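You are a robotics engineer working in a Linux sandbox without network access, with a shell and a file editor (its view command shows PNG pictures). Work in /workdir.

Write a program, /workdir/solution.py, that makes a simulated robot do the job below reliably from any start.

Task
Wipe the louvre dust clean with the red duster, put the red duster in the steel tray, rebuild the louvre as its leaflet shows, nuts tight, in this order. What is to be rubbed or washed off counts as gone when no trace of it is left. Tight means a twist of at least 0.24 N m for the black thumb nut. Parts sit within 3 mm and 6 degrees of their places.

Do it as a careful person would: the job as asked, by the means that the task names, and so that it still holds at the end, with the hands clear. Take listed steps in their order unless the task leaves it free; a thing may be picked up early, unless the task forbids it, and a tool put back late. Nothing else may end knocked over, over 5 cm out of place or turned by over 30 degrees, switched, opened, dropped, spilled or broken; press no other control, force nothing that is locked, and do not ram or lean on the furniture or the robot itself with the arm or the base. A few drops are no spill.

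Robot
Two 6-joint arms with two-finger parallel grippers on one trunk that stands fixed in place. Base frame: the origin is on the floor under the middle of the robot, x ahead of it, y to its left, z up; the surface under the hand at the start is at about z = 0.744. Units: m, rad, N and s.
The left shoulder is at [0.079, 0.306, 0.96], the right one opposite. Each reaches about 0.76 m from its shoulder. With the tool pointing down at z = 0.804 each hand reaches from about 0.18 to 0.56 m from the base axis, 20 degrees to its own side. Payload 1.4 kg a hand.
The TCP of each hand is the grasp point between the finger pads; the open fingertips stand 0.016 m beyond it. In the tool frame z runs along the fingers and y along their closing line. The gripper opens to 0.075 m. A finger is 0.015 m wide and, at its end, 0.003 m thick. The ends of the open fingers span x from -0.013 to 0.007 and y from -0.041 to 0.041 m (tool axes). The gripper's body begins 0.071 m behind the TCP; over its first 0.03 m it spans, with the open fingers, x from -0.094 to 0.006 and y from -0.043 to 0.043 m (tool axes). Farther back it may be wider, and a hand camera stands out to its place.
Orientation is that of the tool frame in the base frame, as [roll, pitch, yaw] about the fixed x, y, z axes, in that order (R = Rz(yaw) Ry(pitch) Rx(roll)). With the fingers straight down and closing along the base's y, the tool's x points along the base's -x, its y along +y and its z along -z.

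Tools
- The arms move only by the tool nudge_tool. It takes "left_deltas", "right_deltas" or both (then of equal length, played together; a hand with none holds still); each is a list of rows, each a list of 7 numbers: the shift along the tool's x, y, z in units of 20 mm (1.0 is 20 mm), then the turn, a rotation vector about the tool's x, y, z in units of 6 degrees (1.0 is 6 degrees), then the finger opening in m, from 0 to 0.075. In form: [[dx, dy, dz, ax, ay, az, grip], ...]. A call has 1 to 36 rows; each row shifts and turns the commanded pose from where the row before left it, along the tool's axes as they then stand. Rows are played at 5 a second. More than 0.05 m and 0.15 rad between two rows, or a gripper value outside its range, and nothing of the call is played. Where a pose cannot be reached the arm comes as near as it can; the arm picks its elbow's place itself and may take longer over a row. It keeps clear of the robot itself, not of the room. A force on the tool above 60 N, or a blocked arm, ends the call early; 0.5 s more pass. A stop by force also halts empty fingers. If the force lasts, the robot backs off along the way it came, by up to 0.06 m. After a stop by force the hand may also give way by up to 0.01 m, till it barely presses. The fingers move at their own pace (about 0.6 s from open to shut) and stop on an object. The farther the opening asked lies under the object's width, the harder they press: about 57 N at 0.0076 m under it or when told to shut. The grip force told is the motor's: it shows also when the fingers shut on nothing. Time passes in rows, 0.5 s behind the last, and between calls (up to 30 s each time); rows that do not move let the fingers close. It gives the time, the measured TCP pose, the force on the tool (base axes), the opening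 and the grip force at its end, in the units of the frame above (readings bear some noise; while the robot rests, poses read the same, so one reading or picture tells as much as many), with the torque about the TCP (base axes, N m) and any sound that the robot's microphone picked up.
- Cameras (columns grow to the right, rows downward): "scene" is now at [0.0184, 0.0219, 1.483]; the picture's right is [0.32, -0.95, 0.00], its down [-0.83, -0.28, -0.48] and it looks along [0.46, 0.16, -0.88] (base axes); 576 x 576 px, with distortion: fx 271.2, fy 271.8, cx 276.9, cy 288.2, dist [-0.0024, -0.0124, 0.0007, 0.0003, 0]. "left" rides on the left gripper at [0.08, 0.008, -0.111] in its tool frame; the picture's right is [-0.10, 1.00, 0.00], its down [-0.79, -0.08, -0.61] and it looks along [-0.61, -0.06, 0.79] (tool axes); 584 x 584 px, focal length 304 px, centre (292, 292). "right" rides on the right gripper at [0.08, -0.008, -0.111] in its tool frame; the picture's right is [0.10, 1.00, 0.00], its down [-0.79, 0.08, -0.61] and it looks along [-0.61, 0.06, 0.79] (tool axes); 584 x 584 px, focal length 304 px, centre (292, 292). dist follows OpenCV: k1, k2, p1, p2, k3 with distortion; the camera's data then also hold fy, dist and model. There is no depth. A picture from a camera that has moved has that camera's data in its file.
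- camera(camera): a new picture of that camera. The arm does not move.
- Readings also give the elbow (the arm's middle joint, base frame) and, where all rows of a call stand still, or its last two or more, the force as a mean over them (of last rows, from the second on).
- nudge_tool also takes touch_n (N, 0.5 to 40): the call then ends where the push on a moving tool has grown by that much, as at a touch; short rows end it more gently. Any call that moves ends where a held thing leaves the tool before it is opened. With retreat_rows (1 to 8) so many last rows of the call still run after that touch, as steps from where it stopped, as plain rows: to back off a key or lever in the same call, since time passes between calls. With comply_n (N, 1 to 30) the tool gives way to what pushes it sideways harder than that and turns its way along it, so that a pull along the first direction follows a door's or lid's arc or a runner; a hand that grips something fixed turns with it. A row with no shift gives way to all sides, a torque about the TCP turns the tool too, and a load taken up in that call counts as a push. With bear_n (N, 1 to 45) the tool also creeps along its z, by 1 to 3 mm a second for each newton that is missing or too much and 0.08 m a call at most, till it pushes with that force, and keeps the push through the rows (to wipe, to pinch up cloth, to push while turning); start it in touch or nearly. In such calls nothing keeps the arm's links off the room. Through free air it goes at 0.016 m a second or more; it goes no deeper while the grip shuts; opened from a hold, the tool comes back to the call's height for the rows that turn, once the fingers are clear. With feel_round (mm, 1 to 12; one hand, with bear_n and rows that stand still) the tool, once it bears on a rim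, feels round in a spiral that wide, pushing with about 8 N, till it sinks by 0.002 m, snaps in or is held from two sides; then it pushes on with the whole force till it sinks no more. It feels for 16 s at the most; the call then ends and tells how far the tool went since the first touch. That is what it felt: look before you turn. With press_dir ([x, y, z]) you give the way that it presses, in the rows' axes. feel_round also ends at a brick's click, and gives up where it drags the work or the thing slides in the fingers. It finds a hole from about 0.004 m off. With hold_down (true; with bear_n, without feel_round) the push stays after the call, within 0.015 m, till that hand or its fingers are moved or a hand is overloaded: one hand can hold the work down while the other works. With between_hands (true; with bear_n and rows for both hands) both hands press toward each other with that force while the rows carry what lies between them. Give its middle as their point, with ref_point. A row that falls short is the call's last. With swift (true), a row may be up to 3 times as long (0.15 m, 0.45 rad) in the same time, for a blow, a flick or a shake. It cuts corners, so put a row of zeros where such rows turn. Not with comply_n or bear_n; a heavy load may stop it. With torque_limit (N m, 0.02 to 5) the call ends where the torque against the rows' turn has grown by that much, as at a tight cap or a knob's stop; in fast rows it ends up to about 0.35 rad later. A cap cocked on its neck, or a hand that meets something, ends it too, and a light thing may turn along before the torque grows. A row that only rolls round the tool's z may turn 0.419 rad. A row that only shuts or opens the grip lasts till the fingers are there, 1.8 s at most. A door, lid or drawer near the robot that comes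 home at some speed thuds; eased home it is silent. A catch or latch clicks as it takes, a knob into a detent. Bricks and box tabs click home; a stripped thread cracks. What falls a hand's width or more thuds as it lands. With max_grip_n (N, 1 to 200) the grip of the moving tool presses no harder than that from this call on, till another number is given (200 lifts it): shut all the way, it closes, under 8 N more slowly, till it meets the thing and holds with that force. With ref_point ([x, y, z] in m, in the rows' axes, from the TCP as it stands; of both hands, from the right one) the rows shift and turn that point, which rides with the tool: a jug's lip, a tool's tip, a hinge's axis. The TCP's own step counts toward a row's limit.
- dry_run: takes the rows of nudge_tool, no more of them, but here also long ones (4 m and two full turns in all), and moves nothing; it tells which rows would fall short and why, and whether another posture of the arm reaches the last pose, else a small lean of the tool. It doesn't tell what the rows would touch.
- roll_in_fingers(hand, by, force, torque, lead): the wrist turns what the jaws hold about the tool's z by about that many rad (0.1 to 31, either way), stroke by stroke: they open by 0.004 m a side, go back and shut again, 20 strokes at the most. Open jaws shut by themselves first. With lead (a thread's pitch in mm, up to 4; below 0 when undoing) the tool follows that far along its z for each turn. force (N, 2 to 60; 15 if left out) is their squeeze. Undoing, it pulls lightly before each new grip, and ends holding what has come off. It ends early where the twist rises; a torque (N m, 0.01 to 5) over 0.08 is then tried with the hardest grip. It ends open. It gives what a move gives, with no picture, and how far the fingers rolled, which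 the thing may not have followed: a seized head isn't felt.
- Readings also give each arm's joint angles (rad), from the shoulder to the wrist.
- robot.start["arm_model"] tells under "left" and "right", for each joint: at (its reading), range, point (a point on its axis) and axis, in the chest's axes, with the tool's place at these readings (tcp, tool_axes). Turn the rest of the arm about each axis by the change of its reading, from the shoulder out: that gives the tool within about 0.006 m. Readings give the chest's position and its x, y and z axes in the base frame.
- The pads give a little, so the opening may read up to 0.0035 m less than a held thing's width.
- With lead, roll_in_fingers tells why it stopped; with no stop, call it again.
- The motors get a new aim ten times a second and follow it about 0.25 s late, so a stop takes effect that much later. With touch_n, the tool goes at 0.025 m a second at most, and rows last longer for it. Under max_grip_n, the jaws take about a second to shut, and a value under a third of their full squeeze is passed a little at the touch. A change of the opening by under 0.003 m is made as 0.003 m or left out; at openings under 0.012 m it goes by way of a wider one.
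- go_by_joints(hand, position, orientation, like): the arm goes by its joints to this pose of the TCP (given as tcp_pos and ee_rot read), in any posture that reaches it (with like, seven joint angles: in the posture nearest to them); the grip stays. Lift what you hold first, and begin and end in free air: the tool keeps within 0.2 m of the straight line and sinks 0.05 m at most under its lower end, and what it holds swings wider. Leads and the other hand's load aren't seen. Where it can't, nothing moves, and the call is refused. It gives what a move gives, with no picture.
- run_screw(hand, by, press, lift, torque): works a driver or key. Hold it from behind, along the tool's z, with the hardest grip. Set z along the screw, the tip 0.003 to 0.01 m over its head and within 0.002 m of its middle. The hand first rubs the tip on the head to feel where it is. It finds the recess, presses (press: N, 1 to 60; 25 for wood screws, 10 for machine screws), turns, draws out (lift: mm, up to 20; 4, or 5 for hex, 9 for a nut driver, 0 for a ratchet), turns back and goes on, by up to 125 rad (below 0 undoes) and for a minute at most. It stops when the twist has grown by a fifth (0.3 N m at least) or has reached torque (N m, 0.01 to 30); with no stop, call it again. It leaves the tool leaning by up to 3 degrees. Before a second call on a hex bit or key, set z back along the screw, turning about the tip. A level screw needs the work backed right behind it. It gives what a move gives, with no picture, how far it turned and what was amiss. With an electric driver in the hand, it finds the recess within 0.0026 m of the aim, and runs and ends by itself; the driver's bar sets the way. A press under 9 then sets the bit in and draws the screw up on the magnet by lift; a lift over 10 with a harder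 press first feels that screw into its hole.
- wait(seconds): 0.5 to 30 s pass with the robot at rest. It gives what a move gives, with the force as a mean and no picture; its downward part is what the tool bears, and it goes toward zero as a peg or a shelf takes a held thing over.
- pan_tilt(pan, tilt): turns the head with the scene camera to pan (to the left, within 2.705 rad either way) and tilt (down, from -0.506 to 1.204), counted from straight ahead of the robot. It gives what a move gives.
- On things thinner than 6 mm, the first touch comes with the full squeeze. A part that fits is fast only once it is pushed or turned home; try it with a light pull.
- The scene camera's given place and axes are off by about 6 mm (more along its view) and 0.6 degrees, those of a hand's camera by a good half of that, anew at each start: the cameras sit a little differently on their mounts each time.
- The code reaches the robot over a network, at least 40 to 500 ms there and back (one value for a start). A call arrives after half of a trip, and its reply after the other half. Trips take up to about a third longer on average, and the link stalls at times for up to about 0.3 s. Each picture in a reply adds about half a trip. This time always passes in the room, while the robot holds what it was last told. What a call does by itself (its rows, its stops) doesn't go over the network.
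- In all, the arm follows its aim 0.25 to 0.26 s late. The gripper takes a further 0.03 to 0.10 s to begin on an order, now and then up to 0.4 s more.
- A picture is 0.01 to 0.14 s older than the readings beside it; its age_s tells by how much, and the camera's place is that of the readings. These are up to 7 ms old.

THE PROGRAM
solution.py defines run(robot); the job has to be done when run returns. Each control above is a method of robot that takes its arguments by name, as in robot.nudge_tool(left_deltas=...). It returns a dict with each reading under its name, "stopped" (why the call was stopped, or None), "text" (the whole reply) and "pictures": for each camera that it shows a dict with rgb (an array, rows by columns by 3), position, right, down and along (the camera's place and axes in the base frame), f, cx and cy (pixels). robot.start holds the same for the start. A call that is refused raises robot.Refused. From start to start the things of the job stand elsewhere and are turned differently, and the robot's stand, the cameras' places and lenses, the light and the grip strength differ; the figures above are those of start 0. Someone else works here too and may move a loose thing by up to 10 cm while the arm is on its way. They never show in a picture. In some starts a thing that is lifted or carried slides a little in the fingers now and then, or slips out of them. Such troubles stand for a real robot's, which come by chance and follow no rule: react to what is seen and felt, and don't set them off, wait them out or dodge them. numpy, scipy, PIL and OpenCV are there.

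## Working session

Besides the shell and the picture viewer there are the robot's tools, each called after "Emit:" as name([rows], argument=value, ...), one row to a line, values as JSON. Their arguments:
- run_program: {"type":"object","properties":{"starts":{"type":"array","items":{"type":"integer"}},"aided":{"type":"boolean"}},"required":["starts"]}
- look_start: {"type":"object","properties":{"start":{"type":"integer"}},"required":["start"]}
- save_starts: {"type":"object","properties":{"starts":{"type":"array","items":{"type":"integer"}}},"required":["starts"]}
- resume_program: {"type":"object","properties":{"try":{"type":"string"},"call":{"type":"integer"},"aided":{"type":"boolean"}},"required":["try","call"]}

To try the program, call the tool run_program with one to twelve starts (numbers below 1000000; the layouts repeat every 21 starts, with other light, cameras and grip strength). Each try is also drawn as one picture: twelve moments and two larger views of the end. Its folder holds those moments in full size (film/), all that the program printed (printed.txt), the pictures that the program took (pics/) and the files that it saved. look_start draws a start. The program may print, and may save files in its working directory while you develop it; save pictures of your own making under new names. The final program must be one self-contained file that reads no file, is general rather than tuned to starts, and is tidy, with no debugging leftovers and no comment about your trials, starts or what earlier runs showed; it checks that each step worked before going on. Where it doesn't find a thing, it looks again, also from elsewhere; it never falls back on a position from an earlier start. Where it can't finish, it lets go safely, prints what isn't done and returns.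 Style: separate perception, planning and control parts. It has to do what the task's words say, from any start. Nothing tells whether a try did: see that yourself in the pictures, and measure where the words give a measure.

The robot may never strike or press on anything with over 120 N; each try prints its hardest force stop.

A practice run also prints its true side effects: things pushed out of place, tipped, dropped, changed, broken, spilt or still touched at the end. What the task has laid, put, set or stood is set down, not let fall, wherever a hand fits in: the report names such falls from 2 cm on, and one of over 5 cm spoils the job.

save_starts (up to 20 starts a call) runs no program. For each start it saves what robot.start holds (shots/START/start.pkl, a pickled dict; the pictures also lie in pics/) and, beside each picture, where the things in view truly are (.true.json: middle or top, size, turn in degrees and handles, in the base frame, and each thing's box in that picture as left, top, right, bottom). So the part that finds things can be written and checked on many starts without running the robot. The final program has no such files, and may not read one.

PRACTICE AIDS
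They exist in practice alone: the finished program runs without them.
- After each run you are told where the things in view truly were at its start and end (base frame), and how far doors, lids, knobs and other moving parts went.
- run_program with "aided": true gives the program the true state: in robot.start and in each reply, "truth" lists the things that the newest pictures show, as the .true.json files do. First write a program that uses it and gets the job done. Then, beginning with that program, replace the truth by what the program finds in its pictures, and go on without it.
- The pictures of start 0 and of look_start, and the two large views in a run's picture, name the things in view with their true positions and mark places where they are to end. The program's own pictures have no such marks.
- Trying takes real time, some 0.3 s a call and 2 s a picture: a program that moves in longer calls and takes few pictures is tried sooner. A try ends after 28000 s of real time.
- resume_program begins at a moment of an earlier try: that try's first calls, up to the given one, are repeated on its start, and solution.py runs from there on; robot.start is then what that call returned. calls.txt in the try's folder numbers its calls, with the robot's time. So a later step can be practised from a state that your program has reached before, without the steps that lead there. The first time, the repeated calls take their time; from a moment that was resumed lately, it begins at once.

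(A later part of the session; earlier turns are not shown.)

```bash
cd /workdir/dev; cat t27.py t28.py; python t27.py | cut -c1-150; grep -l drops *.py
```

```text
from dv import *
import pickle,glob
for f in sorted(glob.glob('/workdir/keep/026_*/drops.pkl')):
    run=f.split('/')[-2];d=data(run);D=pickle.load(open(f,'rb'))
    for r in D:
        ts=[t for t in r['truth'] if r['part'] in t['name'] and 'centre' in t]
        out={}
        for t in ts:
            p=apply(d['base'],[t['centre']])[0]
            out[tuple((p*200).round())]=(p,t)
        L=r['lost']
        s=[f"({p[0]*1000:.0f},{p[1]*1000:.0f},{p[2]*1000:.0f}) y{wrap(t.get('yaw',0)+yaw_of(d['base'])/DEG,180):.0f} t{t.get('tilt')}" for p,t in out.values() if not (r['part']=='vane' and ((abs(p[0])<.006 and abs(p[2]+.013)<.005 and abs(p[1])<.13)or (abs(p[2]+.016)<.004 and (t.get('tilt') or 0)<22 and abs(p[1])>.2) ))]
        print(run[-2:],r['part'][-4:],r['m'],r['n0'],r['n1'],(place_of(L)*1000).round(),round(wrap(yaw_of(L)/DEG,180)),'|',*s[:4])
from dv import *
import pickle,glob
ims=[]
for f in sorted(glob.glob('/workdir/keep/026_*/drops.pkl')):
    run=f.split('/')[-2];d=data(run);D=pickle.load(open(f,'rb'))
    for i,r in enumerate(D):
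        if i not in eval(sys.argv[1]): continue
        recs=[p for p in d['pics'] if r['n0']<p['n']<=r['n1']]
        o=canvas(getpic(run,recs[0]))[:300]
        ims.append(label(cv2.resize(o,(500,257),interpolation=cv2.INTER_AREA),f'{run[-2:]}.{i}'))
sheet(ims,'a',3)
63 vane 7 204 212 [ -0. -68.  65.] 0 | (1,120,-21) y89 t0 (1,92,-21) y89 t0 (1,64,-21) y89 t0 (0,36,-21) y89 t0
63  bar 3 222 230 [107.  -4.  93.] -89 | (205,-4,-37) y-89 t90
63 trip 6 241 249 [158. 291.  44.] -19 | (115,489,-25) y10 t0 (149,335,-37) y-11 t0
63 vane 1 259 267 [ -40. -269.   98.] -6 | (1,120,-21) y89 t0 (1,92,-21) y89 t0 (1,64,-21) y89 t0 (0,36,-21) y89 t0
64 vane 5 228 236 [  -3. -125.   84.] 1 | (14,117,-10) y90 t0 (15,89,-10) y90 t0 (15,62,-10) y90 t0 (14,32,-10) y90 t0
64  bar 6 246 254 [190.   9.  69.] 60 | (235,-7,-26) y83 t90
64 trip 5 264 272 [161. 318.  76.] -8 | (136,490,-15) y17 t0 (169,359,-27) y-0 t0
64 vane 7 284 292 [  -4. -146.   96.] 1 | (14,117,-10) y90 t0 (15,89,-10) y90 t0 (15,62,-10) y90 t0 (14,32,-10) y90 t0
65 vane 4 54 62 [ 28. 201.  93.] -2 | (-0,240,-17) y-6 t90
65  bar 2 72 80 [151.  -6.  90.] -73 | (193,-10,-31) y-78 t90
65 trip 4 90 98 [100. 339.  50.] -20 | (78,391,-14) y-13 t0 (48,390,-21) y-1 t0
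65 vane 7 108 116 [  -8. -144.   95.] 1 | (-0,240,-17) y-70 t90 (-1,-186,-35) y-88 t102
67 vane 1 67 75 [-10. 253.  98.] 0 | (-8,119,-12) y90 t0 (-25,299,-3) y-89 t1
67  bar 3 85 93 [133. -26.  83.] -81 | (221,-26,-32) y-84 t90
67 trip 1 120 128 [25.  6. 77.] -90 | (-22,13,4) y-88 t0 (69,382,-19) y-0 t0
67 vane 4 138 146 [ -58. -205.  117.] -2 | (-8,119,-12) y90 t0 (-25,298,-3) y-89 t0 (-82,-232,-16) y67 t90
68 vane 2 65 73 [  4. 254. 108.] -1 | (3,282,-25) y15 t90 (-5,297,-25) y89 t20 (-5,266,-25) y89 t20 (-5,244,-24) y88 t0
68  bar 2 85 93 [262. -58.  50.] -80 | (283,-55,-38) y-90 t90
68 trip 1 103 111 [ 71. 395.  51.] -6 | (45,485,-30) y-14 t0 (29,388,-42) y-14 t0
68 vane 3 121 129 [   3. -196.  111.] 5 | (3,282,-25) y-67 t90 (-5,297,-25) y89 t20 (-5,266,-25) y89 t20 (-5,244,-24) y88 t0
69 vane 4 159 167 [  7. 125. 105.] 2 | (-7,58,-8) y90 t0 (-2,192,-26) y86 t74 (-27,228,-10) y-86 t0 (-49,-235,-10) y-87 t0
69  bar 4 177 185 [60.  9. 66.] 89 | (108,12,13) y87 t0
69 trip 7 195 203 [173. 251.  55.] -34 |
69 vane 1 213 221 [ -45. -279.  100.] 3 |
70 vane 4 182 190 [  12. -126.   95.] 6 | (-43,305,-12) y-87 t0 (-42,279,-11) y-87 t0 (-10,-208,-16) y16 t86 (-3,-284,-10) y-78 t0
70  bar 1 202 210 [215.   3.  56.] 84 | (205,25,-22) y82 t180
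70 trip 5 220 228 [143. 358.  62.] -28 | (124,394,-11) y-20 t0 (61,402,-17) y-3 t0
70 vane 3 238 246 [  -8. -218.  111.] 7 | (-43,305,-12) y-87 t0 (-42,279,-11) y-87 t0 (-11,-208,-16) y12 t87 (-3,-284,-10) y-78 t0
72 vane 2 97 105 [-19. 189.  83.] -7 | (-8,112,-19) y90 t0 (-8,83,-19) y90 t0 (-39,245,-22) y36 t90 (-62,232,-21) y79 t19
72  bar 4 116 124 [89. -7. 72.] 84 | (114,-4,-1) y77 t90
72 trip 7 134 142 [151. 289.  80.] 21 | (77,490,-28) y-9 t0 (128,317,-29) y13 t4
72 vane 0 152 160 [ -29. -299.   85.] -2 | (-8,112,-19) y90 t0 (-8,83,-19) y90 t0 (-39,245,-22) y32 t90 (-62,232,-21) y79 t19
74 vane 8 182 190 [  2. -29.  61.] 0 | (-8,91,-13) y-90 t0 (-7,120,-13) y-90 t0 (-6,64,-13) y-90 t0 (-6,8,-13) y-90 t0
74  bar 8 200 208 [230. 105.  72.] 51 | (226,120,-27) y65 t0
74 trip 4 218 226 [107. 333.  51.] -22 | (77,388,-13) y-13 t0 (41,388,-19) y0 t0
74 vane 7 237 245 [  -7. -133.   84.] 0 | (-8,91,-13) y-90 t0 (-7,120,-13) y-90 t0 (-6,64,-13) y-90 t0 (-6,8,-13) y-90 t0
78 vane 5 73 81 [  7. 158.  84.] -1 | (15,195,-32) y84 t77
78  bar 1 91 99 [186. -55.  57.] 85 | (254,-46,-30) y87 t90
78 trip 5 109 117 [112. 294.  64.] -25 | (57,445,-21) y-1 t0 (103,341,-27) y-25 t2
78 vane 4 137 145 [ -19. -183.  104.] -2 | (15,195,-32) y84 t77 (-29,-240,-16) y-89 t90
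79 vane 0 204 212 [ 19. 190.  74.] 4 | (6,29,-14) y89 t0 (13,213,-10) y-81 t13
79  bar 4 222 230 [148. -22.  94.] 90 | (224,-33,-29) y86 t90
79 trip 1 240 248 [ 74. 383.  50.] 0 | (47,479,-21) y8 t0 (71,365,-33) y3 t180
79 vane 8 260 268 [   1. -124.   74.] 0 | (6,29,-14) y89 t0 (13,213,-10) y-81 t13 (2,-105,-1) y0 t90
80 vane 4 120 128 [  1. 150.  97.] -4 | (0,115,-7) y-89 t0 (2,87,-7) y-89 t0 (-8,184,-23) y13 t89 (-26,247,-9) y80 t0
80  bar 1 138 146 [146. -49.  79.] -90 | (200,-67,-24) y90 t90
80 trip 0 156 164 [ 54. 381.  58.] -5 | (33,461,-16) y2 t0 (27,403,-15) y-0 t0
80 vane 1 174 182 [  -5. -263.   91.] 6 | (0,115,-7) y-89 t0 (2,87,-7) y-89 t0 (-8,184,-23) y13 t89 (-26,247,-9) y80 t0
t27.py
t28.py
x2.py
```

```bash
cd /workdir; cat dev/x2.py; cat > /tmp/e.py <<'E'
from ed import *
cut('30','        pixels, agreement = picture.project(apply(pivots','        metric, chosen','''        scores = (picture.agreement(picture.project(apply(pivots, self.points[near])), normals, self.tones, doubt / 5) ** 2).sum(1)
''')
sub('30',('''    def share_of(self''','''    def agreement(self, pixels, normals, tones, blur):
        """From 0 to 1, how well one of the blurred tones rises along the normals at these pixels."""
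        blur, agreement = round(float(np.clip(blur, 1.2, 2.5)), 1), 0
        for tone in tones:
            if (tone, blur) not in self.tones:
                slope = np.dstack(np.gradient(cv2.GaussianBlur(self.tone(tone), (0, 0), blur))[::-1])
                self.tones[tone, blur] = slope / np.sqrt((slope ** 2).sum(2, keepdims=True) + 9)
            agreement = np.maximum(agreement, (self.read(self.tones[tone, blur] * (self.blind == 0)[..., None], pixels) * normals).sum(-1))
        return agreement

    def share_of(self'''))
cut('30','def by_ends','def spread','''def by_ends(pictures, part, place, tones, reach):
    """Slides a long part along itself to where its ends and holes stand out most. Also tells how much they do."""
    shifts = span(reach, 0.4 * MM)
    places, scores = place @ pose(np.outer(shifts, [1, 0, 0])), 0
    for picture in pictures:
        ends, marks = part.end_features(apply(inv(place), [picture.eye])[0])
        scores += 2 * np.tanh(sharpness(picture, places, ends, tones) / 30).mean((0, 2))
        for edges in marks:
            rises = np.abs(sharpness(picture, places, edges, ["dark", "bluish"])).max(0)
            scores += 0.3 * soft(np.median(rises, 1), 3, 14)
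    return places[(scores - 0.2 * np.abs(shifts) / reach).argmax()], scores.max() / len(pictures)


''')
sub('50',('by_ends(picture,','by_ends([picture],'))
open('/workdir/src/55_strays.py','w').write('''

class Hunt:
    """Looks for a part in several pictures of one place, however it may have come to lie there."""

    TONES = {VANE: ["light", "yellow"], BAR: ["not green", "dark"], STRIP: ["bluish", "off table"], NUT: ["dark", "off table"]}
    HEIGHTS = np.arange(TABLE, 0.036, 0.003)

    def __init__(self, pictures, part, screens):
        self.pictures, self.part, self.screens, self.tones = pictures, part, screens, self.TONES[part]

    def sides(self, picture, places, stations, blur):
        """How plainly a long part's two sides show at stations along it, for each of many places; and which are in view."""
        corners = np.stack(grid(stations, (-0.5, 0.5), (0, -1)), -1) * self.part.size
        pixels = picture.project(apply(places, corners)).reshape(len(places), -1, 4, 2)
        normals = picture.normals(place_of(places), places[:, :3, 0])[:, None]
        order = np.argsort((pixels[:, len(stations) // 2] * normals).sum(-1))
        left, right = (picture.agreement(pixels[np.arange(len(places)), :, order[:, corner]], side * normals, self.tones, blur)
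                       for corner, side in ((0, 1), (3, -1)))
        return (left * right) ** 2, picture.shows(apply(places, corners[::4]))

    def laid(self, a, b, roll):
        """The places at which the part's middle line runs through two points."""
        yaw, rise = np.arctan2((b - a)[:, 1], (b - a)[:, 0]), np.arcsin((b - a)[:, 2] / norm(b - a))
        return pose((a + b) / 2, rot_about(2, yaw) @ rot_about(1, -rise) @ rot_about(0, roll)) @ pose(self.part.size[2] / 2 * UP)

    def ridges(self, picture, middle, roll):
        """Pairs of pixels between which a stretch of the part may lie."""
        length = self.part.size[0]
        yaws, along, aside = grid(span(89, 2) * DEG, span(0.16, length / 4), span(0.2, 0.003))
        axes = rot_about(2, yaws)
        middles = np.r_[middle[:2], -0.012] + along[:, None] * axes[..., 0] + aside[:, None] * axes[..., 1]
        ends = middles[:, None] + np.array([[-0.25], [0.25]]) * length * axes[:, None, :, 0]
        ends = ends[picture.shows(ends).all(1)]
        scores = self.sides(picture, self.laid(ends[:, 0], ends[:, 1], roll), span(0.25, 0.05), 2)[0].mean(1) if len(ends) else np.zeros(1)
        for _ in range(8):
            if scores.max() > 0.15:
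                a, b = ends[scores.argmax()]
                yield picture.project(np.array([a, b]))
                scores[np.abs(np.cross(ends - a, b - a)[..., 2]).max(1) < 0.012 * norm(b - a)] = 0

    def at_best_height(self, picture, pixels, roll):
        """Where all pictures agree best on a stretch that one of them shows, and how well they do."""
        a, b = (picture.on_level(np.tile(pixel, (len(levels), 1)), levels[:, None]) for pixel, levels in zip(pixels, grid(self.HEIGHTS, self.HEIGHTS)))
        places = self.laid(a, b, roll)
        plain, shown = np.sum([self.sides(view, places, span(0.25, 0.025), 1.5) for view in self.pictures], (0, 3))
        scores = plain / np.maximum(shown, 42)
        return scores.max(), places[scores.argmax()]

    def rough_places(self, middle):
        if self.part is NUT:
            return []
        options = [self.at_best_height(picture, pixels, roll) for picture in self.pictures
                   for roll in ([0] if self.part is STRIP else [0, np.pi / 2]) for pixels in self.ridges(picture, middle, roll)]
        return sorted(options, key=lambda option: -option[0])

    def fitted(self, place, doubt):
        return fit_to_views(self.pictures, self.part, place, doubt, screens=self.screens, tones=self.tones)

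    def whole(self, place):
        """The place of the whole part of which a stretch is known, the share of its edges that show, and how plain its ends are."""
        place = self.fitted(place, spread((3, 1.5, 0.7), (0.1, 1, 1.5)))[0]
        plain, shown = np.sum([self.sides(view, place[None], span(1, 0.02), 1.5) for view in self.pictures], (0, 2))
        shift = span(0.5, 0.02)[np.convolve(plain - 0.2 * shown, np.ones(51), "valid").argmax()]
        place = self.fitted(place @ pose([shift * self.part.size[0], 0, 0]), spread((2, 0.7, 0.4), (0.1, 0.7, 1)))[0]
        place, plainness = by_ends(self.pictures, self.part, place, self.tones, 0.15 * self.part.size[0])
        return *self.fitted(place, spread((2, 0.3, 0.2), 0.6)), plainness
''')
E
cd dev; python - < /tmp/e.py; sed -i 's/by_ends(p,/by_ends([p],/g' t38.py
cat > t39.py <<'E'
"""t39 part: hunt on the drop data"""
from dv import *
import multiprocessing as mp
def cases(part):
    for f in sorted(glob.glob('/workdir/keep/026_*/drops.pkl')):
        for i,r in enumerate(pickle.load(open(f,'rb'))):
            if part in r['part']: yield f.split('/')[-2],i,r
def show(P,T):
    c=apply(T,[[0,0,-P.size[2]/2]])[0]*1000
    return '(%.0f,%.0f,%.0f y%.0f p%.0f r%.0f)'%(*c,wrap(yaw_of(T)/DEG,180),np.arcsin(T[2,0])/DEG,np.arctan2(T[2,1],T[2,2])/DEG)
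def one(a):
    run,i,r=a;d=data(run);recs=[p for p in d['pics'] if r['n0']<p['n']<=r['n1'] and p['cam']!='scene'];P=PARTS[r['part']]
    pics=[getpic(run,x) for x in recs];t=time.time();room=room_at(d,recs[0])
    h=Hunt(pics,P,FRAME_BLOCKS);o=h.rough_places(place_of(r['lost']));t1=time.time()-t;out=[];done=[]
    for s,T in o:
        if s<.15 or len(out)>7 or any(b.distance(apply(T,[[x,0,-P.size[2]/2] for x in(-.02,.02)])).max()<.002 and abs(b.middle[2,2]-T[2,2])<.5 for b in done): continue
        W,sh,pl=h.whole(T);done.append(P.box(W));out.append((sh,pl,s,W))
    out.sort(key=lambda x:-x[0]-.3*x[1])
    return f'{run[-2:]}.{i} {t1:.0f}/{time.time()-t:.0f}s '+' '.join(f'{show(P,W)}{sh:.2f},{pl:.2f},{s:.2f}'.replace('0.','.') for sh,pl,s,W in out[:int(sys.argv[2])])
if __name__=='__main__':
    with mp.Pool(2) as pool:
        for l in pool.imap(one,list(cases(sys.argv[1]))): print(l,flush=True)
E
python t39.py strip 3; python t39.py bar 3
```

```text
import random
_DROPS=[]
def _drop(j,part,goal,right=False):
    f,c=j.fitter,j.workplace
    if f.holding: f.put_aside()
    if right: f.take(sorted(j.room.all_of(VANE),key=lambda t:t.place[1,3])[:1],[goal])
    else: j.fetch(part,goal)
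    arm=f.grasp.arm;tool=raised(f.grasp.goal@inv(f.in_hand),0.058)
    rows=c.way_to(arm,arm.calibration.joints(tool),apply(f.in_hand,part.skin()-f.SAG*UP));m=min(_R.choice([0,1,2,3,4,5,6,7,8]),len(rows)-2)
    arm.play(rows[:m+2],[0]*m+[part.size[1]+0.008]*2,may_stop=True)
    lost=arm.tool@f.in_hand;j.room.things.remove(j.room.held);f.grasp=j.room.held=None
    arm.play([arm.aimed_joints]*3);n0=_N[0];truths=[]
    base=flat_pose(lost[0,3],lost[1,3],-0.02,yaw_of(lost))
    for side in (0,1,-1):
        pts=apply(base,np.stack(grid(np.linspace(-1,1,5)*(part.size[0]/2+0.02),side*0.07+span(0.05,0.05),[0]),-1))
        try: c.look(arm,pts,nearest=0.22);truths+=j.robot.last.get('truth',[])
        except Trouble: pass
    for a in c.arms: c.park(a)
    c.scene_picture();truths+=j.robot.last.get('truth',[])
    _DROPS.append(dict(part=part.name,lost=lost,n0=n0,n1=_N[0],truth=truths,m=m));_pk.dump(_DROPS,open('drops.pkl','wb'))
Job.drop=_drop
def STEPS(s):
    global _R
    _R=random.Random(_os.urandom(4));k=_R.choice([0,1,2,3,4,5,6])
    return s[:1]+s[3:4+k]+[('drop vane','drop',VANE,s[4+k][3]),('drop bar','drop',BAR,s[13][3]),('drop strip','drop',STRIP,s[15][3]),('drop vane2','drop',VANE,s[12][3],True)]
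63.1 2/3s (207,-7,-30 y90 p2 r91).92,.31,.59 (206,-4,-30 y89 p3 r-17).84,.14,.59 (-49,48,-40 y-4 p17 r88).68,.37,.54
64.1 2/4s (223,-4,-29 y79 p-5 r3).78,.23,.78 (205,-24,-11 y-83 p17 r-12).57,.15,.40 (240,133,-40 y82 p-1 r95).47,.30,.70
65.1 3/4s (199,-22,-27 y-74 p-4 r87).93,.29,.65 (183,22,-18 y-76 p-3 r-10).78,.32,.67 (223,-78,-45 y-58 p-28 r-7).54,.35,.39multiprocessing.pool.RemoteTraceback: 
"""
Traceback (most recent call last):
  File "/workdir/dev/t39.py", line 14, in one
    h=Hunt(pics,P,FRAME_BLOCKS);o=h.rough_places(place_of(r['lost']));t1=time.time()-t;out=[];done=[]
                                  ~~~~~~~~~~~~~~^^^^^^^^^^^^^^^^^^^^^
  File "/workdir/dev/lib.py", line 1138, in rough_places
    for roll in ([0] if self.part is STRIP else [0, np.pi / 2]) for pixels in self.ridges(picture, middle, roll)]
                                                                              ~~~~~~~~~~~^^^^^^^^^^^^^^^^^^^^^^^
  File "/workdir/dev/lib.py", line 1119, in ridges
    scores = self.sides(picture, self.laid(ends[:, 0], ends[:, 1], roll), span(0.25, 0.05), 2)[0].mean(1) if len(ends) else np.zeros(1)
             ~~~~~~~~~~^^^^^^^^^^^^^^^^^^^^^^^^^^^^^^^^^^^^^^^^^^^^^^^^^^^^^^^^^^^^^^^^^^^^^^^
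  File "/workdir/dev/lib.py", line 1102, in sides
    left, right = (picture.agreement(pixels[np.arange(len(places)), :, order[:, corner]], side * normals, self.tones, blur)
    ^^^^^^^^^^^
  File "/workdir/dev/lib.py", line 1102, in <genexpr>
    left, right = (picture.agreement(pixels[np.arange(len(places)), :, order[:, corner]], side * normals, self.tones, blur)
                   ~~~~~~~~~~~~~~~~~^^^^^^^^^^^^^^^^^^^^^^^^^^^^^^^^^^^^^^^^^^^^^^^^^^^^^^^^^^^^^^^^^^^^^^^^^^^^^^^^^^^^^^^
  File "/workdir/dev/lib.py", line 430, in agreement
    agreement = np.maximum(agreement, (self.read(self.tones[tone, blur] * (self.blind == 0)[..., None], pixels) * normals).sum(-1))
                                       ~~~~~~~~~^^^^^^^^^^^^^^^^^^^^^^^^^^^^^^^^^^^^^^^^^^^^^^^^^^^^^^^^^^^^^^^
  File "/workdir/dev/lib.py", line 460, in read
    values = cv2.remap(image, flat, None, cv2.INTER_LINEAR, borderValue=outside)
cv2.error: OpenCV(4.12.0) /io/opencv/modules/imgproc/src/imgwarp.cpp:1713: error: (-215:Assertion failed) dst.cols < SHRT_MAX && dst.rows < SHRT_MAX && src.cols < SHRT_MAX && src.rows < SHRT_MAX in function 'remap'

"""

The above exception was the direct cause of the following exception:

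Traceback (most recent call last):
  File "/workdir/dev/t39.py", line 22, in <module>
    for l in pool.imap(one,list(cases(sys.argv[1]))): print(l,flush=True)
             ~~~~~~~~~^^^^^^^^^^^^^^^^^^^^^^^^^^^^^^
cv2.error: OpenCV(4.12.0) /io/opencv/modules/imgproc/src/imgwarp.cpp:1713: error: (-215:Assertion failed) dst.cols < SHRT_MAX && dst.rows < SHRT_MAX && src.cols < SHRT_MAX && src.rows < SHRT_MAX in function 'remap'

multiprocessing.pool.RemoteTraceback: 
"""
Traceback (most recent call last):
  File "/workdir/dev/t39.py", line 14, in one
    h=Hunt(pics,P,FRAME_BLOCKS);o=h.rough_places(place_of(r['lost']));t1=time.time()-t;out=[];done=[]
                                  ~~~~~~~~~~~~~~^^^^^^^^^^^^^^^^^^^^^
  File "/workdir/dev/lib.py", line 1138, in rough_places
    for roll in ([0] if self.part is STRIP else [0, np.pi / 2]) for pixels in self.ridges(picture, middle, roll)]
                                                                              ~~~~~~~~~~~^^^^^^^^^^^^^^^^^^^^^^^
  File "/workdir/dev/lib.py", line 1119, in ridges
    scores = self.sides(picture, self.laid(ends[:, 0], ends[:, 1], roll), span(0.25, 0.05), 2)[0].mean(1) if len(ends) else np.zeros(1)
             ~~~~~~~~~~^^^^^^^^^^^^^^^^^^^^^^^^^^^^^^^^^^^^^^^^^^^^^^^^^^^^^^^^^^^^^^^^^^^^^^^
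  File "/workdir/dev/lib.py", line 1102, in sides
    left, right = (picture.agreement(pixels[np.arange(len(places)), :, order[:, corner]], side * normals, self.tones, blur)
    ^^^^^^^^^^^
  File "/workdir/dev/lib.py", line 1102, in <genexpr>
    left, right = (picture.agreement(pixels[np.arange(len(places)), :, order[:, corner]], side * normals, self.tones, blur)
                   ~~~~~~~~~~~~~~~~~^^^^^^^^^^^^^^^^^^^^^^^^^^^^^^^^^^^^^^^^^^^^^^^^^^^^^^^^^^^^^^^^^^^^^^^^^^^^^^^^^^^^^^^
  File "/workdir/dev/lib.py", line 430, in agreement
    agreement = np.maximum(agreement, (self.read(self.tones[tone, blur] * (self.blind == 0)[..., None], pixels) * normals).sum(-1))
                                       ~~~~~~~~~^^^^^^^^^^^^^^^^^^^^^^^^^^^^^^^^^^^^^^^^^^^^^^^^^^^^^^^^^^^^^^^
  File "/workdir/dev/lib.py", line 460, in read
    values = cv2.remap(image, flat, None, cv2.INTER_LINEAR, borderValue=outside)
cv2.error: OpenCV(4.12.0) /io/opencv/modules/imgproc/src/imgwarp.cpp:1713: error: (-215:Assertion failed) dst.cols < SHRT_MAX && dst.rows < SHRT_MAX && src.cols < SHRT_MAX && src.rows < SHRT_MAX in function 'remap'

"""

The above exception was the direct cause of the following exception:

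Traceback (most recent call last):
  File "/workdir/dev/t39.py", line 22, in <module>
    for l in pool.imap(one,list(cases(sys.argv[1]))): print(l,flush=True)
             ~~~~~~~~~^^^^^^^^^^^^^^^^^^^^^^^^^^^^^^
cv2.error: OpenCV(4.12.0) /io/opencv/modules/imgproc/src/imgwarp.cpp:1713: error: (-215:Assertion failed) dst.cols < SHRT_MAX && dst.rows < SHRT_MAX && src.cols < SHRT_MAX && src.rows < SHRT_MAX in function 'remap'
```

```bash
cd /workdir/dev; cat > /tmp/e.py <<'E'
from ed import *
sub('30',('''        values = cv2.remap(image, flat, None, cv2.INTER_LINEAR, borderValue=outside)
        return values.reshape(''','''        values = [cv2.remap(image, rows, None, cv2.INTER_LINEAR, borderValue=outside) for rows in np.array_split(flat, len(flat) // 30000 + 1)]
        return np.concatenate(values).reshape('''))
sub('dev/t39.py',("    return f'{run[-2:]}.{i} {t1:.0f}/{time.time()-t:.0f}s '+","""    du=[x for x in d['truth'] if x['name']=='louvre dust'][0];Fi=pose([-0.0015,0.001,0])@inv(flat_pose(*du['centre'],-yaw_of(d['base']))@pose([-0.135,0,0]))
    ts=sorted([(apply(Fi,[x['centre']])[0],x) for x in r['truth'] if r['part'] in x['name'] and 'centre' in x],key=lambda x:norm((x[0]-place_of(r['lost']))[:2]))[:1]
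    tr=''.join('T(%.0f,%.0f,%.0f y%.0f t%s) '%(*p*1000,wrap(x['yaw']+yaw_of(d['base'])/DEG,180),x['tilt']) for p,x in ts)
    ims=[canvas(p) for p in pics]
    for o,p in zip(ims,pics):
        for x,c in zip(out[:2],((255,0,0),(0,0,255))): dots(o,p,apply(x[3],P.outline(apply(inv(x[3]),[p.eye])[0])[0])[::2],c,1,10)
    Image.fromarray(np.hstack([o[:300] for o in ims])).save(f'/workdir/v/h{run[-2:]}.{i}.png')
    return f'{run[-2:]}.{i} {time.time()-t:.0f}s '+tr+"""))
E
python - < /tmp/e.py; python t39.py strip 3 2>&1 | tail -14; python t39.py bar 3 2>&1 | tail -14
```

```text
63.2 3s T(150,329,-33 y-11 t0) (146,329,-33 y-10 p-0 r4).77,1.65,.89 (111,485,-22 y12 p-1 r10).73,1.53,.88 (112,480,-19 y10 p0 r8).74,1.34,.59
64.2 3s T(156,356,-34 y-0 t0) (119,491,-24 y19 p-1 r9).75,1.52,.85 (117,496,-28 y17 p-0 r9).75,1.47,.61 (118,494,-27 y20 p-2 r9).76,1.40,.74
65.2 3s T(83,384,-16 y-13 t0) (90,387,-20 y-10 p-3 r8).54,1.21,.38 (77,371,1 y-8 p-4 r2).47,1.20,.46 (79,346,28 y1 p-14 r3).39,.85,.23
67.2 3s T(-13,7,2 y-88 t0) (-13,5,3 y-88 p-1 r4).65,1.19,.86 (-13,4,3 y-88 p-1 r3).64,1.17,.91 (-19,-17,18 y-85 p8 r6).46,.79,.33
68.2 3s T(32,383,-34 y-14 t0) (35,383,-33 y-14 p-0 r2).85,1.72,.90 (46,475,-16 y-16 p2 r3).76,1.54,.87 (56,467,-11 y-13 p-0 r0).73,1.15,.84
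69.2 3s (181,310,-33 y-24 p1 r4).80,1.58,.83 (134,472,-22 y-0 p1 r7).87,1.04,.82 (141,472,-22 y2 p-1 r7).84,1.08,.86
70.2 3s T(126,405,-16 y-20 t0) (126,401,-6 y-18 p-6 r4).42,.97,.30 (130,390,33 y-14 p-20 r2).35,.85,.28 (-64,416,-21 y-2 p0 r5).49,.17,.21
72.2 3s T(136,319,-23 y13 t4) (136,318,-21 y13 p-3 r5).71,1.33,.72 (89,515,-33 y-15 p3 r12).60,1.04,.72 (89,511,-31 y-1 p-4 r11).59,1.02,.69
74.2 3s T(84,380,-16 y-13 t0) (97,373,-11 y-8 p-6 r11).49,1.36,.28 (115,368,-10 y-0 p-14 r18).41,.95,.36 (76,355,16 y-7 p-7 r-2).36,.78,.34
78.2 3s T(99,337,-28 y-25 t2) (49,440,-22 y-0 p1 r11).79,1.58,.85 (96,335,-25 y-25 p-2 r5).58,1.98,.81 (49,436,-16 y1 p-2 r14).69,1.21,.77
79.2 3s T(67,366,-34 y3 t180) (45,479,-20 y13 p-4 r5).86,1.46,.82 (71,368,-39 y4 p-1 r16).81,1.24,.80 (46,475,-16 y11 p-2 r4).85,1.07,.78
80.2 3s T(26,400,-22 y-0 t0) (27,401,-17 y-1 p0 r-8).69,1.64,.37 (28,401,-17 y-1 p-0 r-1).69,1.41,.80 (27,401,-17 y-1 p0 r-1).69,1.35,.78
63.1 4s T(206,-10,-31 y-89 t90) (207,-7,-30 y90 p2 r91).92,.31,.59 (206,-4,-30 y89 p3 r-17).84,.14,.59 (-49,48,-40 y-4 p17 r88).68,.37,.54
64.1 4s T(222,-11,-32 y83 t90) (223,-4,-29 y79 p-5 r3).78,.23,.78 (205,-24,-11 y-83 p17 r-12).57,.15,.40 (240,133,-40 y82 p-1 r95).47,.30,.70
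65.1 4s T(198,-17,-32 y-78 t90) (199,-22,-27 y-74 p-4 r87).93,.29,.65 (183,22,-18 y-76 p-3 r-10).78,.32,.67 (223,-78,-45 y-58 p-28 r-7).54,.35,.39
67.1 4s T(231,-32,-32 y-84 t90) (232,-30,-31 y-86 p2 r95).91,.53,.58 (233,-32,-32 y-86 p2 r-3).86,.29,.59 (224,-40,-22 y-80 p-4 r7).84,.30,.57
68.1 4s T(286,-60,-32 y-90 t90) (286,-60,-30 y90 p0 r94).90,.76,.67 (283,-55,-26 y87 p5 r-7).79,.28,.60 (277,-64,-19 y-85 p-7 r-4).73,.21,.63
69.1 4s T(114,11,7 y87 t0) (-56,117,12 y3 p-7 r-7).88,.30,.46 (139,25,4 y82 p-9 r6).74,.54,.66 (153,42,-12 y78 p-13 r5).75,.48,.60
70.1 4s T(207,36,-29 y82 t180) (208,34,-29 y83 p1 r-0).88,.33,.54 (420,-147,-54 y-68 p28 r71).63,.50,.41 (416,-147,-58 y-69 p28 r91).56,.45,.36
72.1 4s T(122,-3,4 y77 t90) (-33,156,-67 y-18 p31 r2).71,.44,.33 (-66,107,-36 y0 p-0 r2).74,.15,.59 (-56,114,15 y3 p-6 r3).71,.12,.57
74.1 4s T(232,112,-29 y65 t0) (233,109,-28 y66 p2 r-1).85,.21,.71 (231,97,-37 y65 p-0 r72).67,.20,.64 (498,86,-10 y23 p-14 r-4).47,.54,.36
78.1 4s T(250,-50,-32 y87 t90) (250,-51,-30 y89 p1 r-1).88,.21,.64 (248,-28,-35 y88 p0 r76).67,.32,.65 (242,-76,-31 y87 p-1 r77).60,.27,.64
79.1 4s T(220,-32,-32 y86 t90) (218,-31,-29 y85 p-1 r11).87,.40,.70 (215,-9,-33 y87 p0 r99).60,.31,.74 (421,56,-20 y38 p-19 r-0).47,.52,.44
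80.1 3s T(199,-70,-32 y90 t90) (200,-87,-31 y-86 p6 r6).72,.26,.70 (197,-48,-36 y88 p-2 r90).57,.41,.66 (195,-120,-27 y-69 p-22 r98).54,.48,.49
```

```bash
cd /workdir; cat > hs <<'E'
#!/usr/bin/env python
import sys,numpy as np
from PIL import Image
im=Image.fromarray(np.vstack([np.array(Image.open(f'/workdir/v/h{n}.png')) for n in sys.argv[1:]]));im.resize((int(im.width*.8),int(im.height*.8)),Image.LANCZOS).save('/workdir/v/a.png')
E
chmod +x hs; ./hs 65.2 70.2 69.1 72.1 80.1
```

```text
(no output)
```

View /workdir/v/a.png

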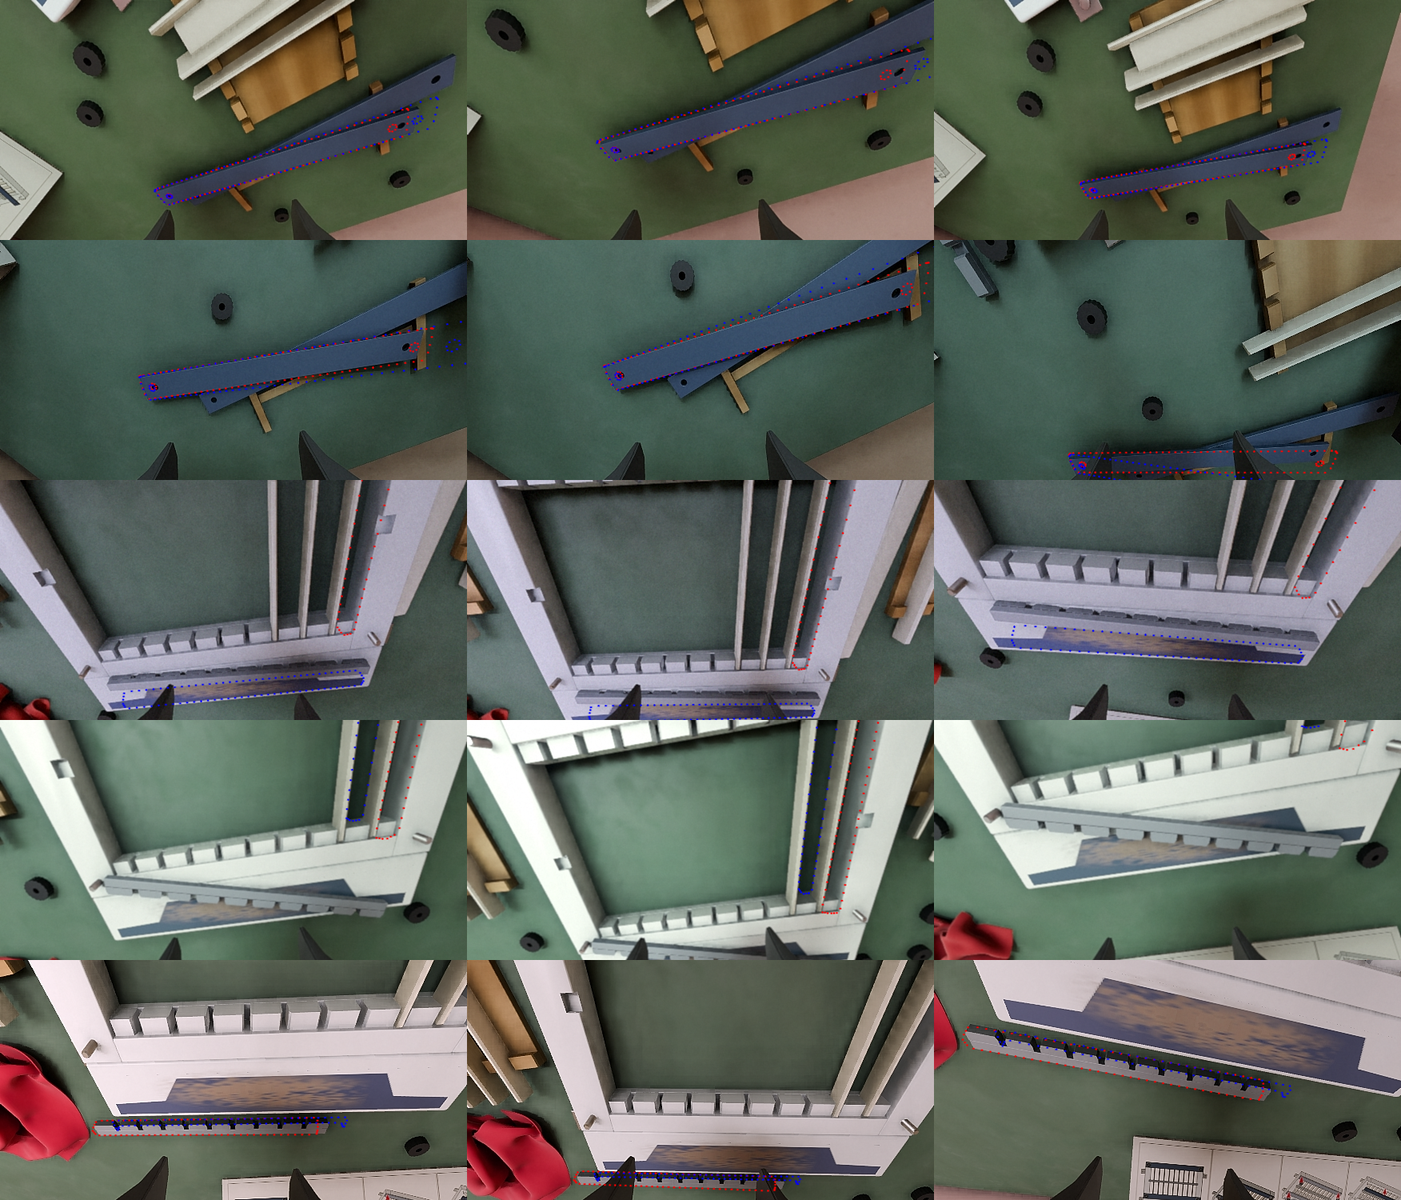

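```bash
cd /workdir/dev; cat > /workdir/src/55_strays.py <<'E'


def laid(part, a, b, roll):
    """The places at which a long part's middle line runs through pairs of points."""
    yaw, rise = np.arctan2((b - a)[:, 1], (b - a)[:, 0]), np.arcsin((b - a)[:, 2] / norm(b - a))
    return pose((a + b) / 2, rot_about(2, yaw) @ rot_about(1, -rise) @ rot_about(0, roll)) @ pose(part.size[2] / 2 * UP)


def rolled(part, place, angle):
    return place @ pose(-part.size[2] / 2 * UP, rot_about(0, angle)) @ pose(part.size[2] / 2 * UP)


def notches_agree(picture, place):
    """How much more a tie bar at this place shows of the vanes' spacing along its lower half than along its upper half."""
    rim, tangents = along_edges(ring_of(rectangle(-5, 5, -16, 0)), 1.5 * MM)
    lines = np.roll(rim, 1, 1)[:, None] + np.outer(np.arange(-125, 126, 2) * MM, [1, 0, 0])
    ray = apply(inv(place), [picture.eye])[0, 1:]
    facing = np.maximum(np.cross(tangents, UP)[:, :2] @ ray / norm(ray), 0)
    light = np.log(picture.read(picture.tone("light"), picture.project(apply(place, lines))) + 10).reshape(len(rim), len(SLOTS), -1)
    whole = picture.shows(apply(place, lines)).reshape(light.shape).all((0, 2))
    if whole.sum() < 3:
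        return 0
    ripple = np.median(light[:, whole] - light[:, whole].mean(2, keepdims=True), 1).std(1)
    return np.average(np.where(rim[:, 1] < -BAR.size[2] / 2, 1, -1) * (soft(ripple, 0.015, 0.06) - 0.5), weights=facing)


class Hunt:
    """Looks for a part in several pictures of one place, however it may have come to rest on what stands there."""

    TONES = {VANE: ["light", "yellow"], BAR: ["not green", "dark"], STRIP: ["bluish", "off table"], NUT: ["dark", "off table"]}
    LEVELS = np.arange(TABLE, 0.036, 0.0025)
    CELL, REACH = 0.002, 0.5

    def __init__(self, pictures, part, middle, blocks):
        self.pictures, self.part, self.middle, self.tones = pictures, part, middle[:2], self.TONES[part]
        self.screens = [Box(raised(block.middle, block.half[2] - 0.005), 2 * block.half) for block in FRAME_BLOCKS]
        self.relief = np.full((int(2 * self.REACH / self.CELL),) * 2, TABLE, np.float32)
        for corners in sorted((block.corners() for block in blocks), key=lambda corners: corners[:, 2].max()):
            cv2.fillConvexPoly(self.relief, cv2.convexHull(self.cells(corners).round().astype(np.int32)), corners[:, 2].max())

    def cells(self, points):
        return (points[..., :2] - self.middle + self.REACH) / self.CELL

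    def misfit(self, points, reach):
        """How deep points lie in what stands there, and how far above all that stands within reach of them."""
        lowest, highest = cv2.erode(self.relief, np.ones((2, 2))), cv2.dilate(self.relief, np.ones((int(2 * reach / self.CELL),) * 2))
        return Picture.read(lowest, self.cells(points), TABLE) - points[..., 2], points[..., 2] - Picture.read(highest, self.cells(points), TABLE)

    def sides(self, picture, places, stations, blur):
        """How plainly a long part's two sides show at stations along it, for each of many places; and which are in view."""
        corners = np.stack(grid(stations, (-0.5, 0.5), (0, -1)), -1) * self.part.size
        pixels = picture.project(apply(places, corners)).reshape(len(places), -1, 4, 2)
        normals = picture.normals(place_of(places), places[:, :3, 0])[:, None]
        order = np.argsort((pixels[:, len(stations) // 2] * normals).sum(-1))
        left, right = (picture.agreement(pixels[np.arange(len(places)), :, order[:, corner]], side * normals, self.tones, blur)
                       for corner, side in ((0, 1), (3, -1)))
        return (left * right) ** 2, picture.shows(apply(places, corners[::4]))

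    def ridges(self, picture, roll):
        """Pairs of pixels between which a stretch of a long part may lie."""
        yaws, along, aside = grid(span(89, 2) * DEG, span(0.16, self.part.size[0] / 4), span(0.2, 0.003))
        axes = rot_about(2, yaws)
        middles = np.r_[self.middle, -0.012] + along[:, None] * axes[..., 0] + aside[:, None] * axes[..., 1]
        ends = middles[:, None] + np.array([[-0.35], [0.35]]) * self.part.size[0] * axes[:, None, :, 0]
        ends = ends[picture.shows(middles) | (np.arange(len(ends)) == 0)]
        scores = self.sides(picture, laid(self.part, ends[:, 0], ends[:, 1], roll), span(0.35, 0.05), 2)[0].mean(1)
        for _ in range(10):
            if scores.max() > 0.12:
                a, b = ends[scores.argmax()]
                scores[np.abs(np.cross(ends - a, b - a)[..., 2]).max(1) < 0.012 * norm(b - a)] = 0
                a, b = (end + np.outer(shifts, np.cross(UP, b - a)) for end, shifts in zip((a, b), grid(*[span(0.02, 0.004)] * 2)))
                best = self.sides(picture, laid(self.part, a, b, roll), span(0.35, 0.025), 1.2)[0].mean(1).argmax()
                yield picture.project(np.array([a[best], b[best]]))

    def at_rest(self, picture, pixels, roll):
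        """The resting place along a ridge on which all pictures agree best, after a figure for how well they do."""
        a, b = (picture.on_level(np.tile(pixel, (len(levels), 1)), levels[:, None]) for pixel, levels in zip(pixels, grid(self.LEVELS, self.LEVELS)))
        places, stations = laid(self.part, a, b, roll), span(0.9, 0.025)
        plain, shown = np.mean([self.sides(view, places, stations, 1.5) for view in self.pictures], 0)
        width, height = np.abs(rot_about(0, roll) @ self.part.size)[1:]
        keel = apply(places, np.c_[stations, 0 * stations, 0 * stations - 0.5] * self.part.size) - height / 2 * UP
        gains, sunk, aloft = (np.lib.stride_tricks.sliding_window_view(values, 41, 1) for values in (plain - 0.15 * shown, *self.misfit(keel, width / 2 + 0.003)))
        unrest = np.maximum(sunk[..., 1:-1].max(2), np.maximum(aloft[..., :22].min(2), aloft[..., 19:].min(2)))
        scores = 1.5 * gains.mean(2) - (plain - 0.15 * shown).sum(1, keepdims=True) / 82 - 0.35 * soft(unrest, 0.001, 0.012)
        best, shift = np.unravel_index(scores.argmax(), scores.shape)
        return scores.max(), places[best] @ pose([stations[shift + 20] * self.part.size[0], 0, 0])

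    def fitted(self, place):
        return fit_to_views(self.pictures, self.part, place, spread((1, 0.2, 0.4), (0.6, 1, 0.6)), screens=self.screens, tones=self.tones)

    def long_parts(self):
        options = [self.at_rest(picture, pixels, roll) for picture in self.pictures
                   for roll in ([0] if self.part is STRIP else [0, np.pi / 2]) for pixels in self.ridges(picture, roll)]
        return sorted(options, key=lambda option: -option[0])

    def whole(self, place):
        place, plainness = by_ends(self.pictures, self.part, self.fitted(place)[0], self.tones, 0.06 * self.part.size[0])
        return *self.fitted(place), plainness
E
cat > /tmp/e.py <<'E'
from ed import *
sub('dev/t39.py',("h=Hunt(pics,P,FRAME_BLOCKS);o=h.rough_places(place_of(r['lost']))","room.bare_stands=stands(run,r['n1']);h=Hunt(pics,P,place_of(r['lost']),room.low_blocks());o=h.long_parts()"),("def one(a)","""def stands(run,n):
    return state(run,min(m for m in (int(s.split('state')[1][:-4]) for s in glob.glob(f'/workdir/runs/{run}/state*')) if m>=n)).room.bare_stands
def one(a)"""),("out.append((sh,pl,s,W))","out.append((sh,pl,s,W))"),("-x[0]-.3*x[1]","-x[0]-.3*x[1]-x[2]"),("{s:.2f}'","{s:.2f}{[round(100*np.mean([notches_agree(p,rolled(P,W,k*np.pi)) for p in pics])) for k in (0,1)] if P is BAR else str()}'"))
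E
python - < /tmp/e.py;  python t39.py strip 2 2>&1 | tail -12; python t39.py bar 3 2>&1 | tail -12
```

```text
63.2 5s T(150,329,-33 y-11 t0) (146,330,-34 y-10 p-0 r5).76,1.46,.65 (113,476,-15 y11 p-0 r6).75,1.07,.57
64.2 5s T(156,356,-34 y-0 t0) (154,358,-34 y0 p0 r1).79,1.86,.76 (120,486,-20 y17 p-0 r5).77,1.92,.60
65.2 4s T(83,384,-16 y-13 t0) (81,384,-14 y-12 p-1 r3).61,1.59,.26
67.2 4s T(-13,7,2 y-88 t0) (-13,6,3 y-88 p-0 r1).67,1.21,.48 (-106,207,-13 y1 p-1 r-1).46,.36,.18
68.2 5s T(32,383,-34 y-14 t0) (35,383,-33 y-14 p-0 r2).84,1.52,.76 (54,472,-14 y-13 p-0 r2).73,1.06,.71
69.2 5s (185,310,-34 y-24 p0 r4).81,1.33,.78 (130,464,-17 y1 p0 r4).88,1.07,.55
70.2 4s T(126,405,-16 y-20 t0) (124,403,-15 y-19 p-1 r0).64,1.63,.20
72.2 4s T(136,319,-23 y13 t4) (136,318,-21 y13 p-3 r5).71,1.33,.52 (93,479,-14 y-9 p-0 r6).58,.97,.43
74.2 4s T(84,380,-16 y-13 t0) (86,380,-15 y-13 p0 r4).61,1.49,.19
78.2 5s T(99,337,-28 y-25 t2) (97,335,-26 y-25 p-2 r3).56,2.11,.63 (48,437,-18 y0 p0 r6).79,1.17,.55
79.2 5s T(67,366,-34 y3 t180) (65,365,-33 y4 p0 r6).83,1.44,.66 (42,475,-17 y9 p-0 r4).85,1.24,.67
80.2 4s T(26,400,-22 y-0 t0) (28,401,-17 y-1 p-0 r-1).69,1.11,.66 (38,458,-14 y1 p-0 r2).64,.95,.42
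63.1 8s T(206,-10,-31 y-89 t90) (207,-10,-30 y-89 p1 r90).93,.31,.35[19, -18] (204,-9,-28 y-89 p1 r-3).72,.37,.33[-8, 9] (-52,119,5 y5 p-8 r3).72,.17,.21[7, -7]
64.1 9s T(222,-11,-32 y83 t90) (221,-11,-28 y83 p0 r4).86,.33,.57[11, -12] (218,-12,-35 y83 p1 r91).64,.05,.58[-7, 7] (219,-11,-37 y82 p-0 r92).63,.03,.58[-4, 4]
65.1 8s T(198,-17,-32 y-78 t90) (197,-19,-26 y-75 p-3 r90).90,.34,.39[34, -34] (196,-23,-23 y-74 p-6 r89).85,.31,.37[31, -30] (193,-18,-21 y-76 p-3 r-4).81,.20,.36[-13, 13]
67.1 8s T(231,-32,-32 y-84 t90) (231,-33,-29 y-83 p-0 r92).96,.65,.44[33, -33] (229,-34,-28 y-83 p-0 r1).88,.50,.44[-14, 15] (217,23,-22 y-80 p-3 r1).74,.17,.19[-21, 22]
68.1 8s T(286,-60,-32 y-90 t90) (285,-61,-30 y-90 p-0 r90).89,.72,.59[-48, 48] (284,-59,-28 y90 p0 r-6).86,.43,.55[12, -13]
69.1 8s T(114,11,7 y87 t0) (-62,66,5 y2 p-8 r88).76,.24,.28[-6, 6] (-59,119,7 y2 p-3 r-0).63,.26,.25[12, -12] (-51,93,-3 y4 p-13 r92).61,.27,.23[-3, 4]
70.1 8s T(207,36,-29 y82 t180) (207,35,-28 y82 p0 r-1).89,.35,.39[-45, 45] (209,34,-30 y82 p0 r91).38,.05,.23[-6, 5]
72.1 7s T(122,-3,4 y77 t90) (-56,118,8 y2 p-4 r1).68,.14,.21[7, -7] (-56,91,4 y5 p-12 r4).50,.09,.20[10, -10] (-63,-117,1 y-5 p-11 r89).47,.18,.18[2, -3]
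74.1 9s T(232,112,-29 y65 t0) (235,111,-29 y65 p0 r-0).83,.28,.54[34, -34] (227,117,-20 y65 p-0 r92).64,.13,.38[23, -23] (227,101,-29 y64 p-1 r87).51,.15,.50[27, -27]
78.1 9s T(250,-50,-32 y87 t90) (249,-50,-30 y88 p-0 r0).89,.34,.47[13, -14] (248,-52,-28 y89 p-1 r1).85,.38,.17[11, -12] (248,-44,-34 y88 p0 r86).45,.13,.48[11, -11]
79.1 8s T(220,-32,-32 y86 t90) (218,-33,-29 y86 p-0 r6).88,.42,.49[11, -11] (217,-36,-34 y86 p0 r83).39,.04,.53[17, -17] (225,78,-23 y85 p5 r88).16,.19,.16[30, -30]
80.1 7s T(199,-70,-32 y90 t90) (198,-73,-28 y90 p-0 r4).81,.53,.51[9, -9] (199,-89,-31 y-90 p1 r87).46,.21,.52[39, -38] (189,-100,-18 y86 p4 r1).64,.17,.27[11, -12]
```

```bash
cd /workdir; ./hs 64.1 78.1 79.1
```

```text
(no output)
```

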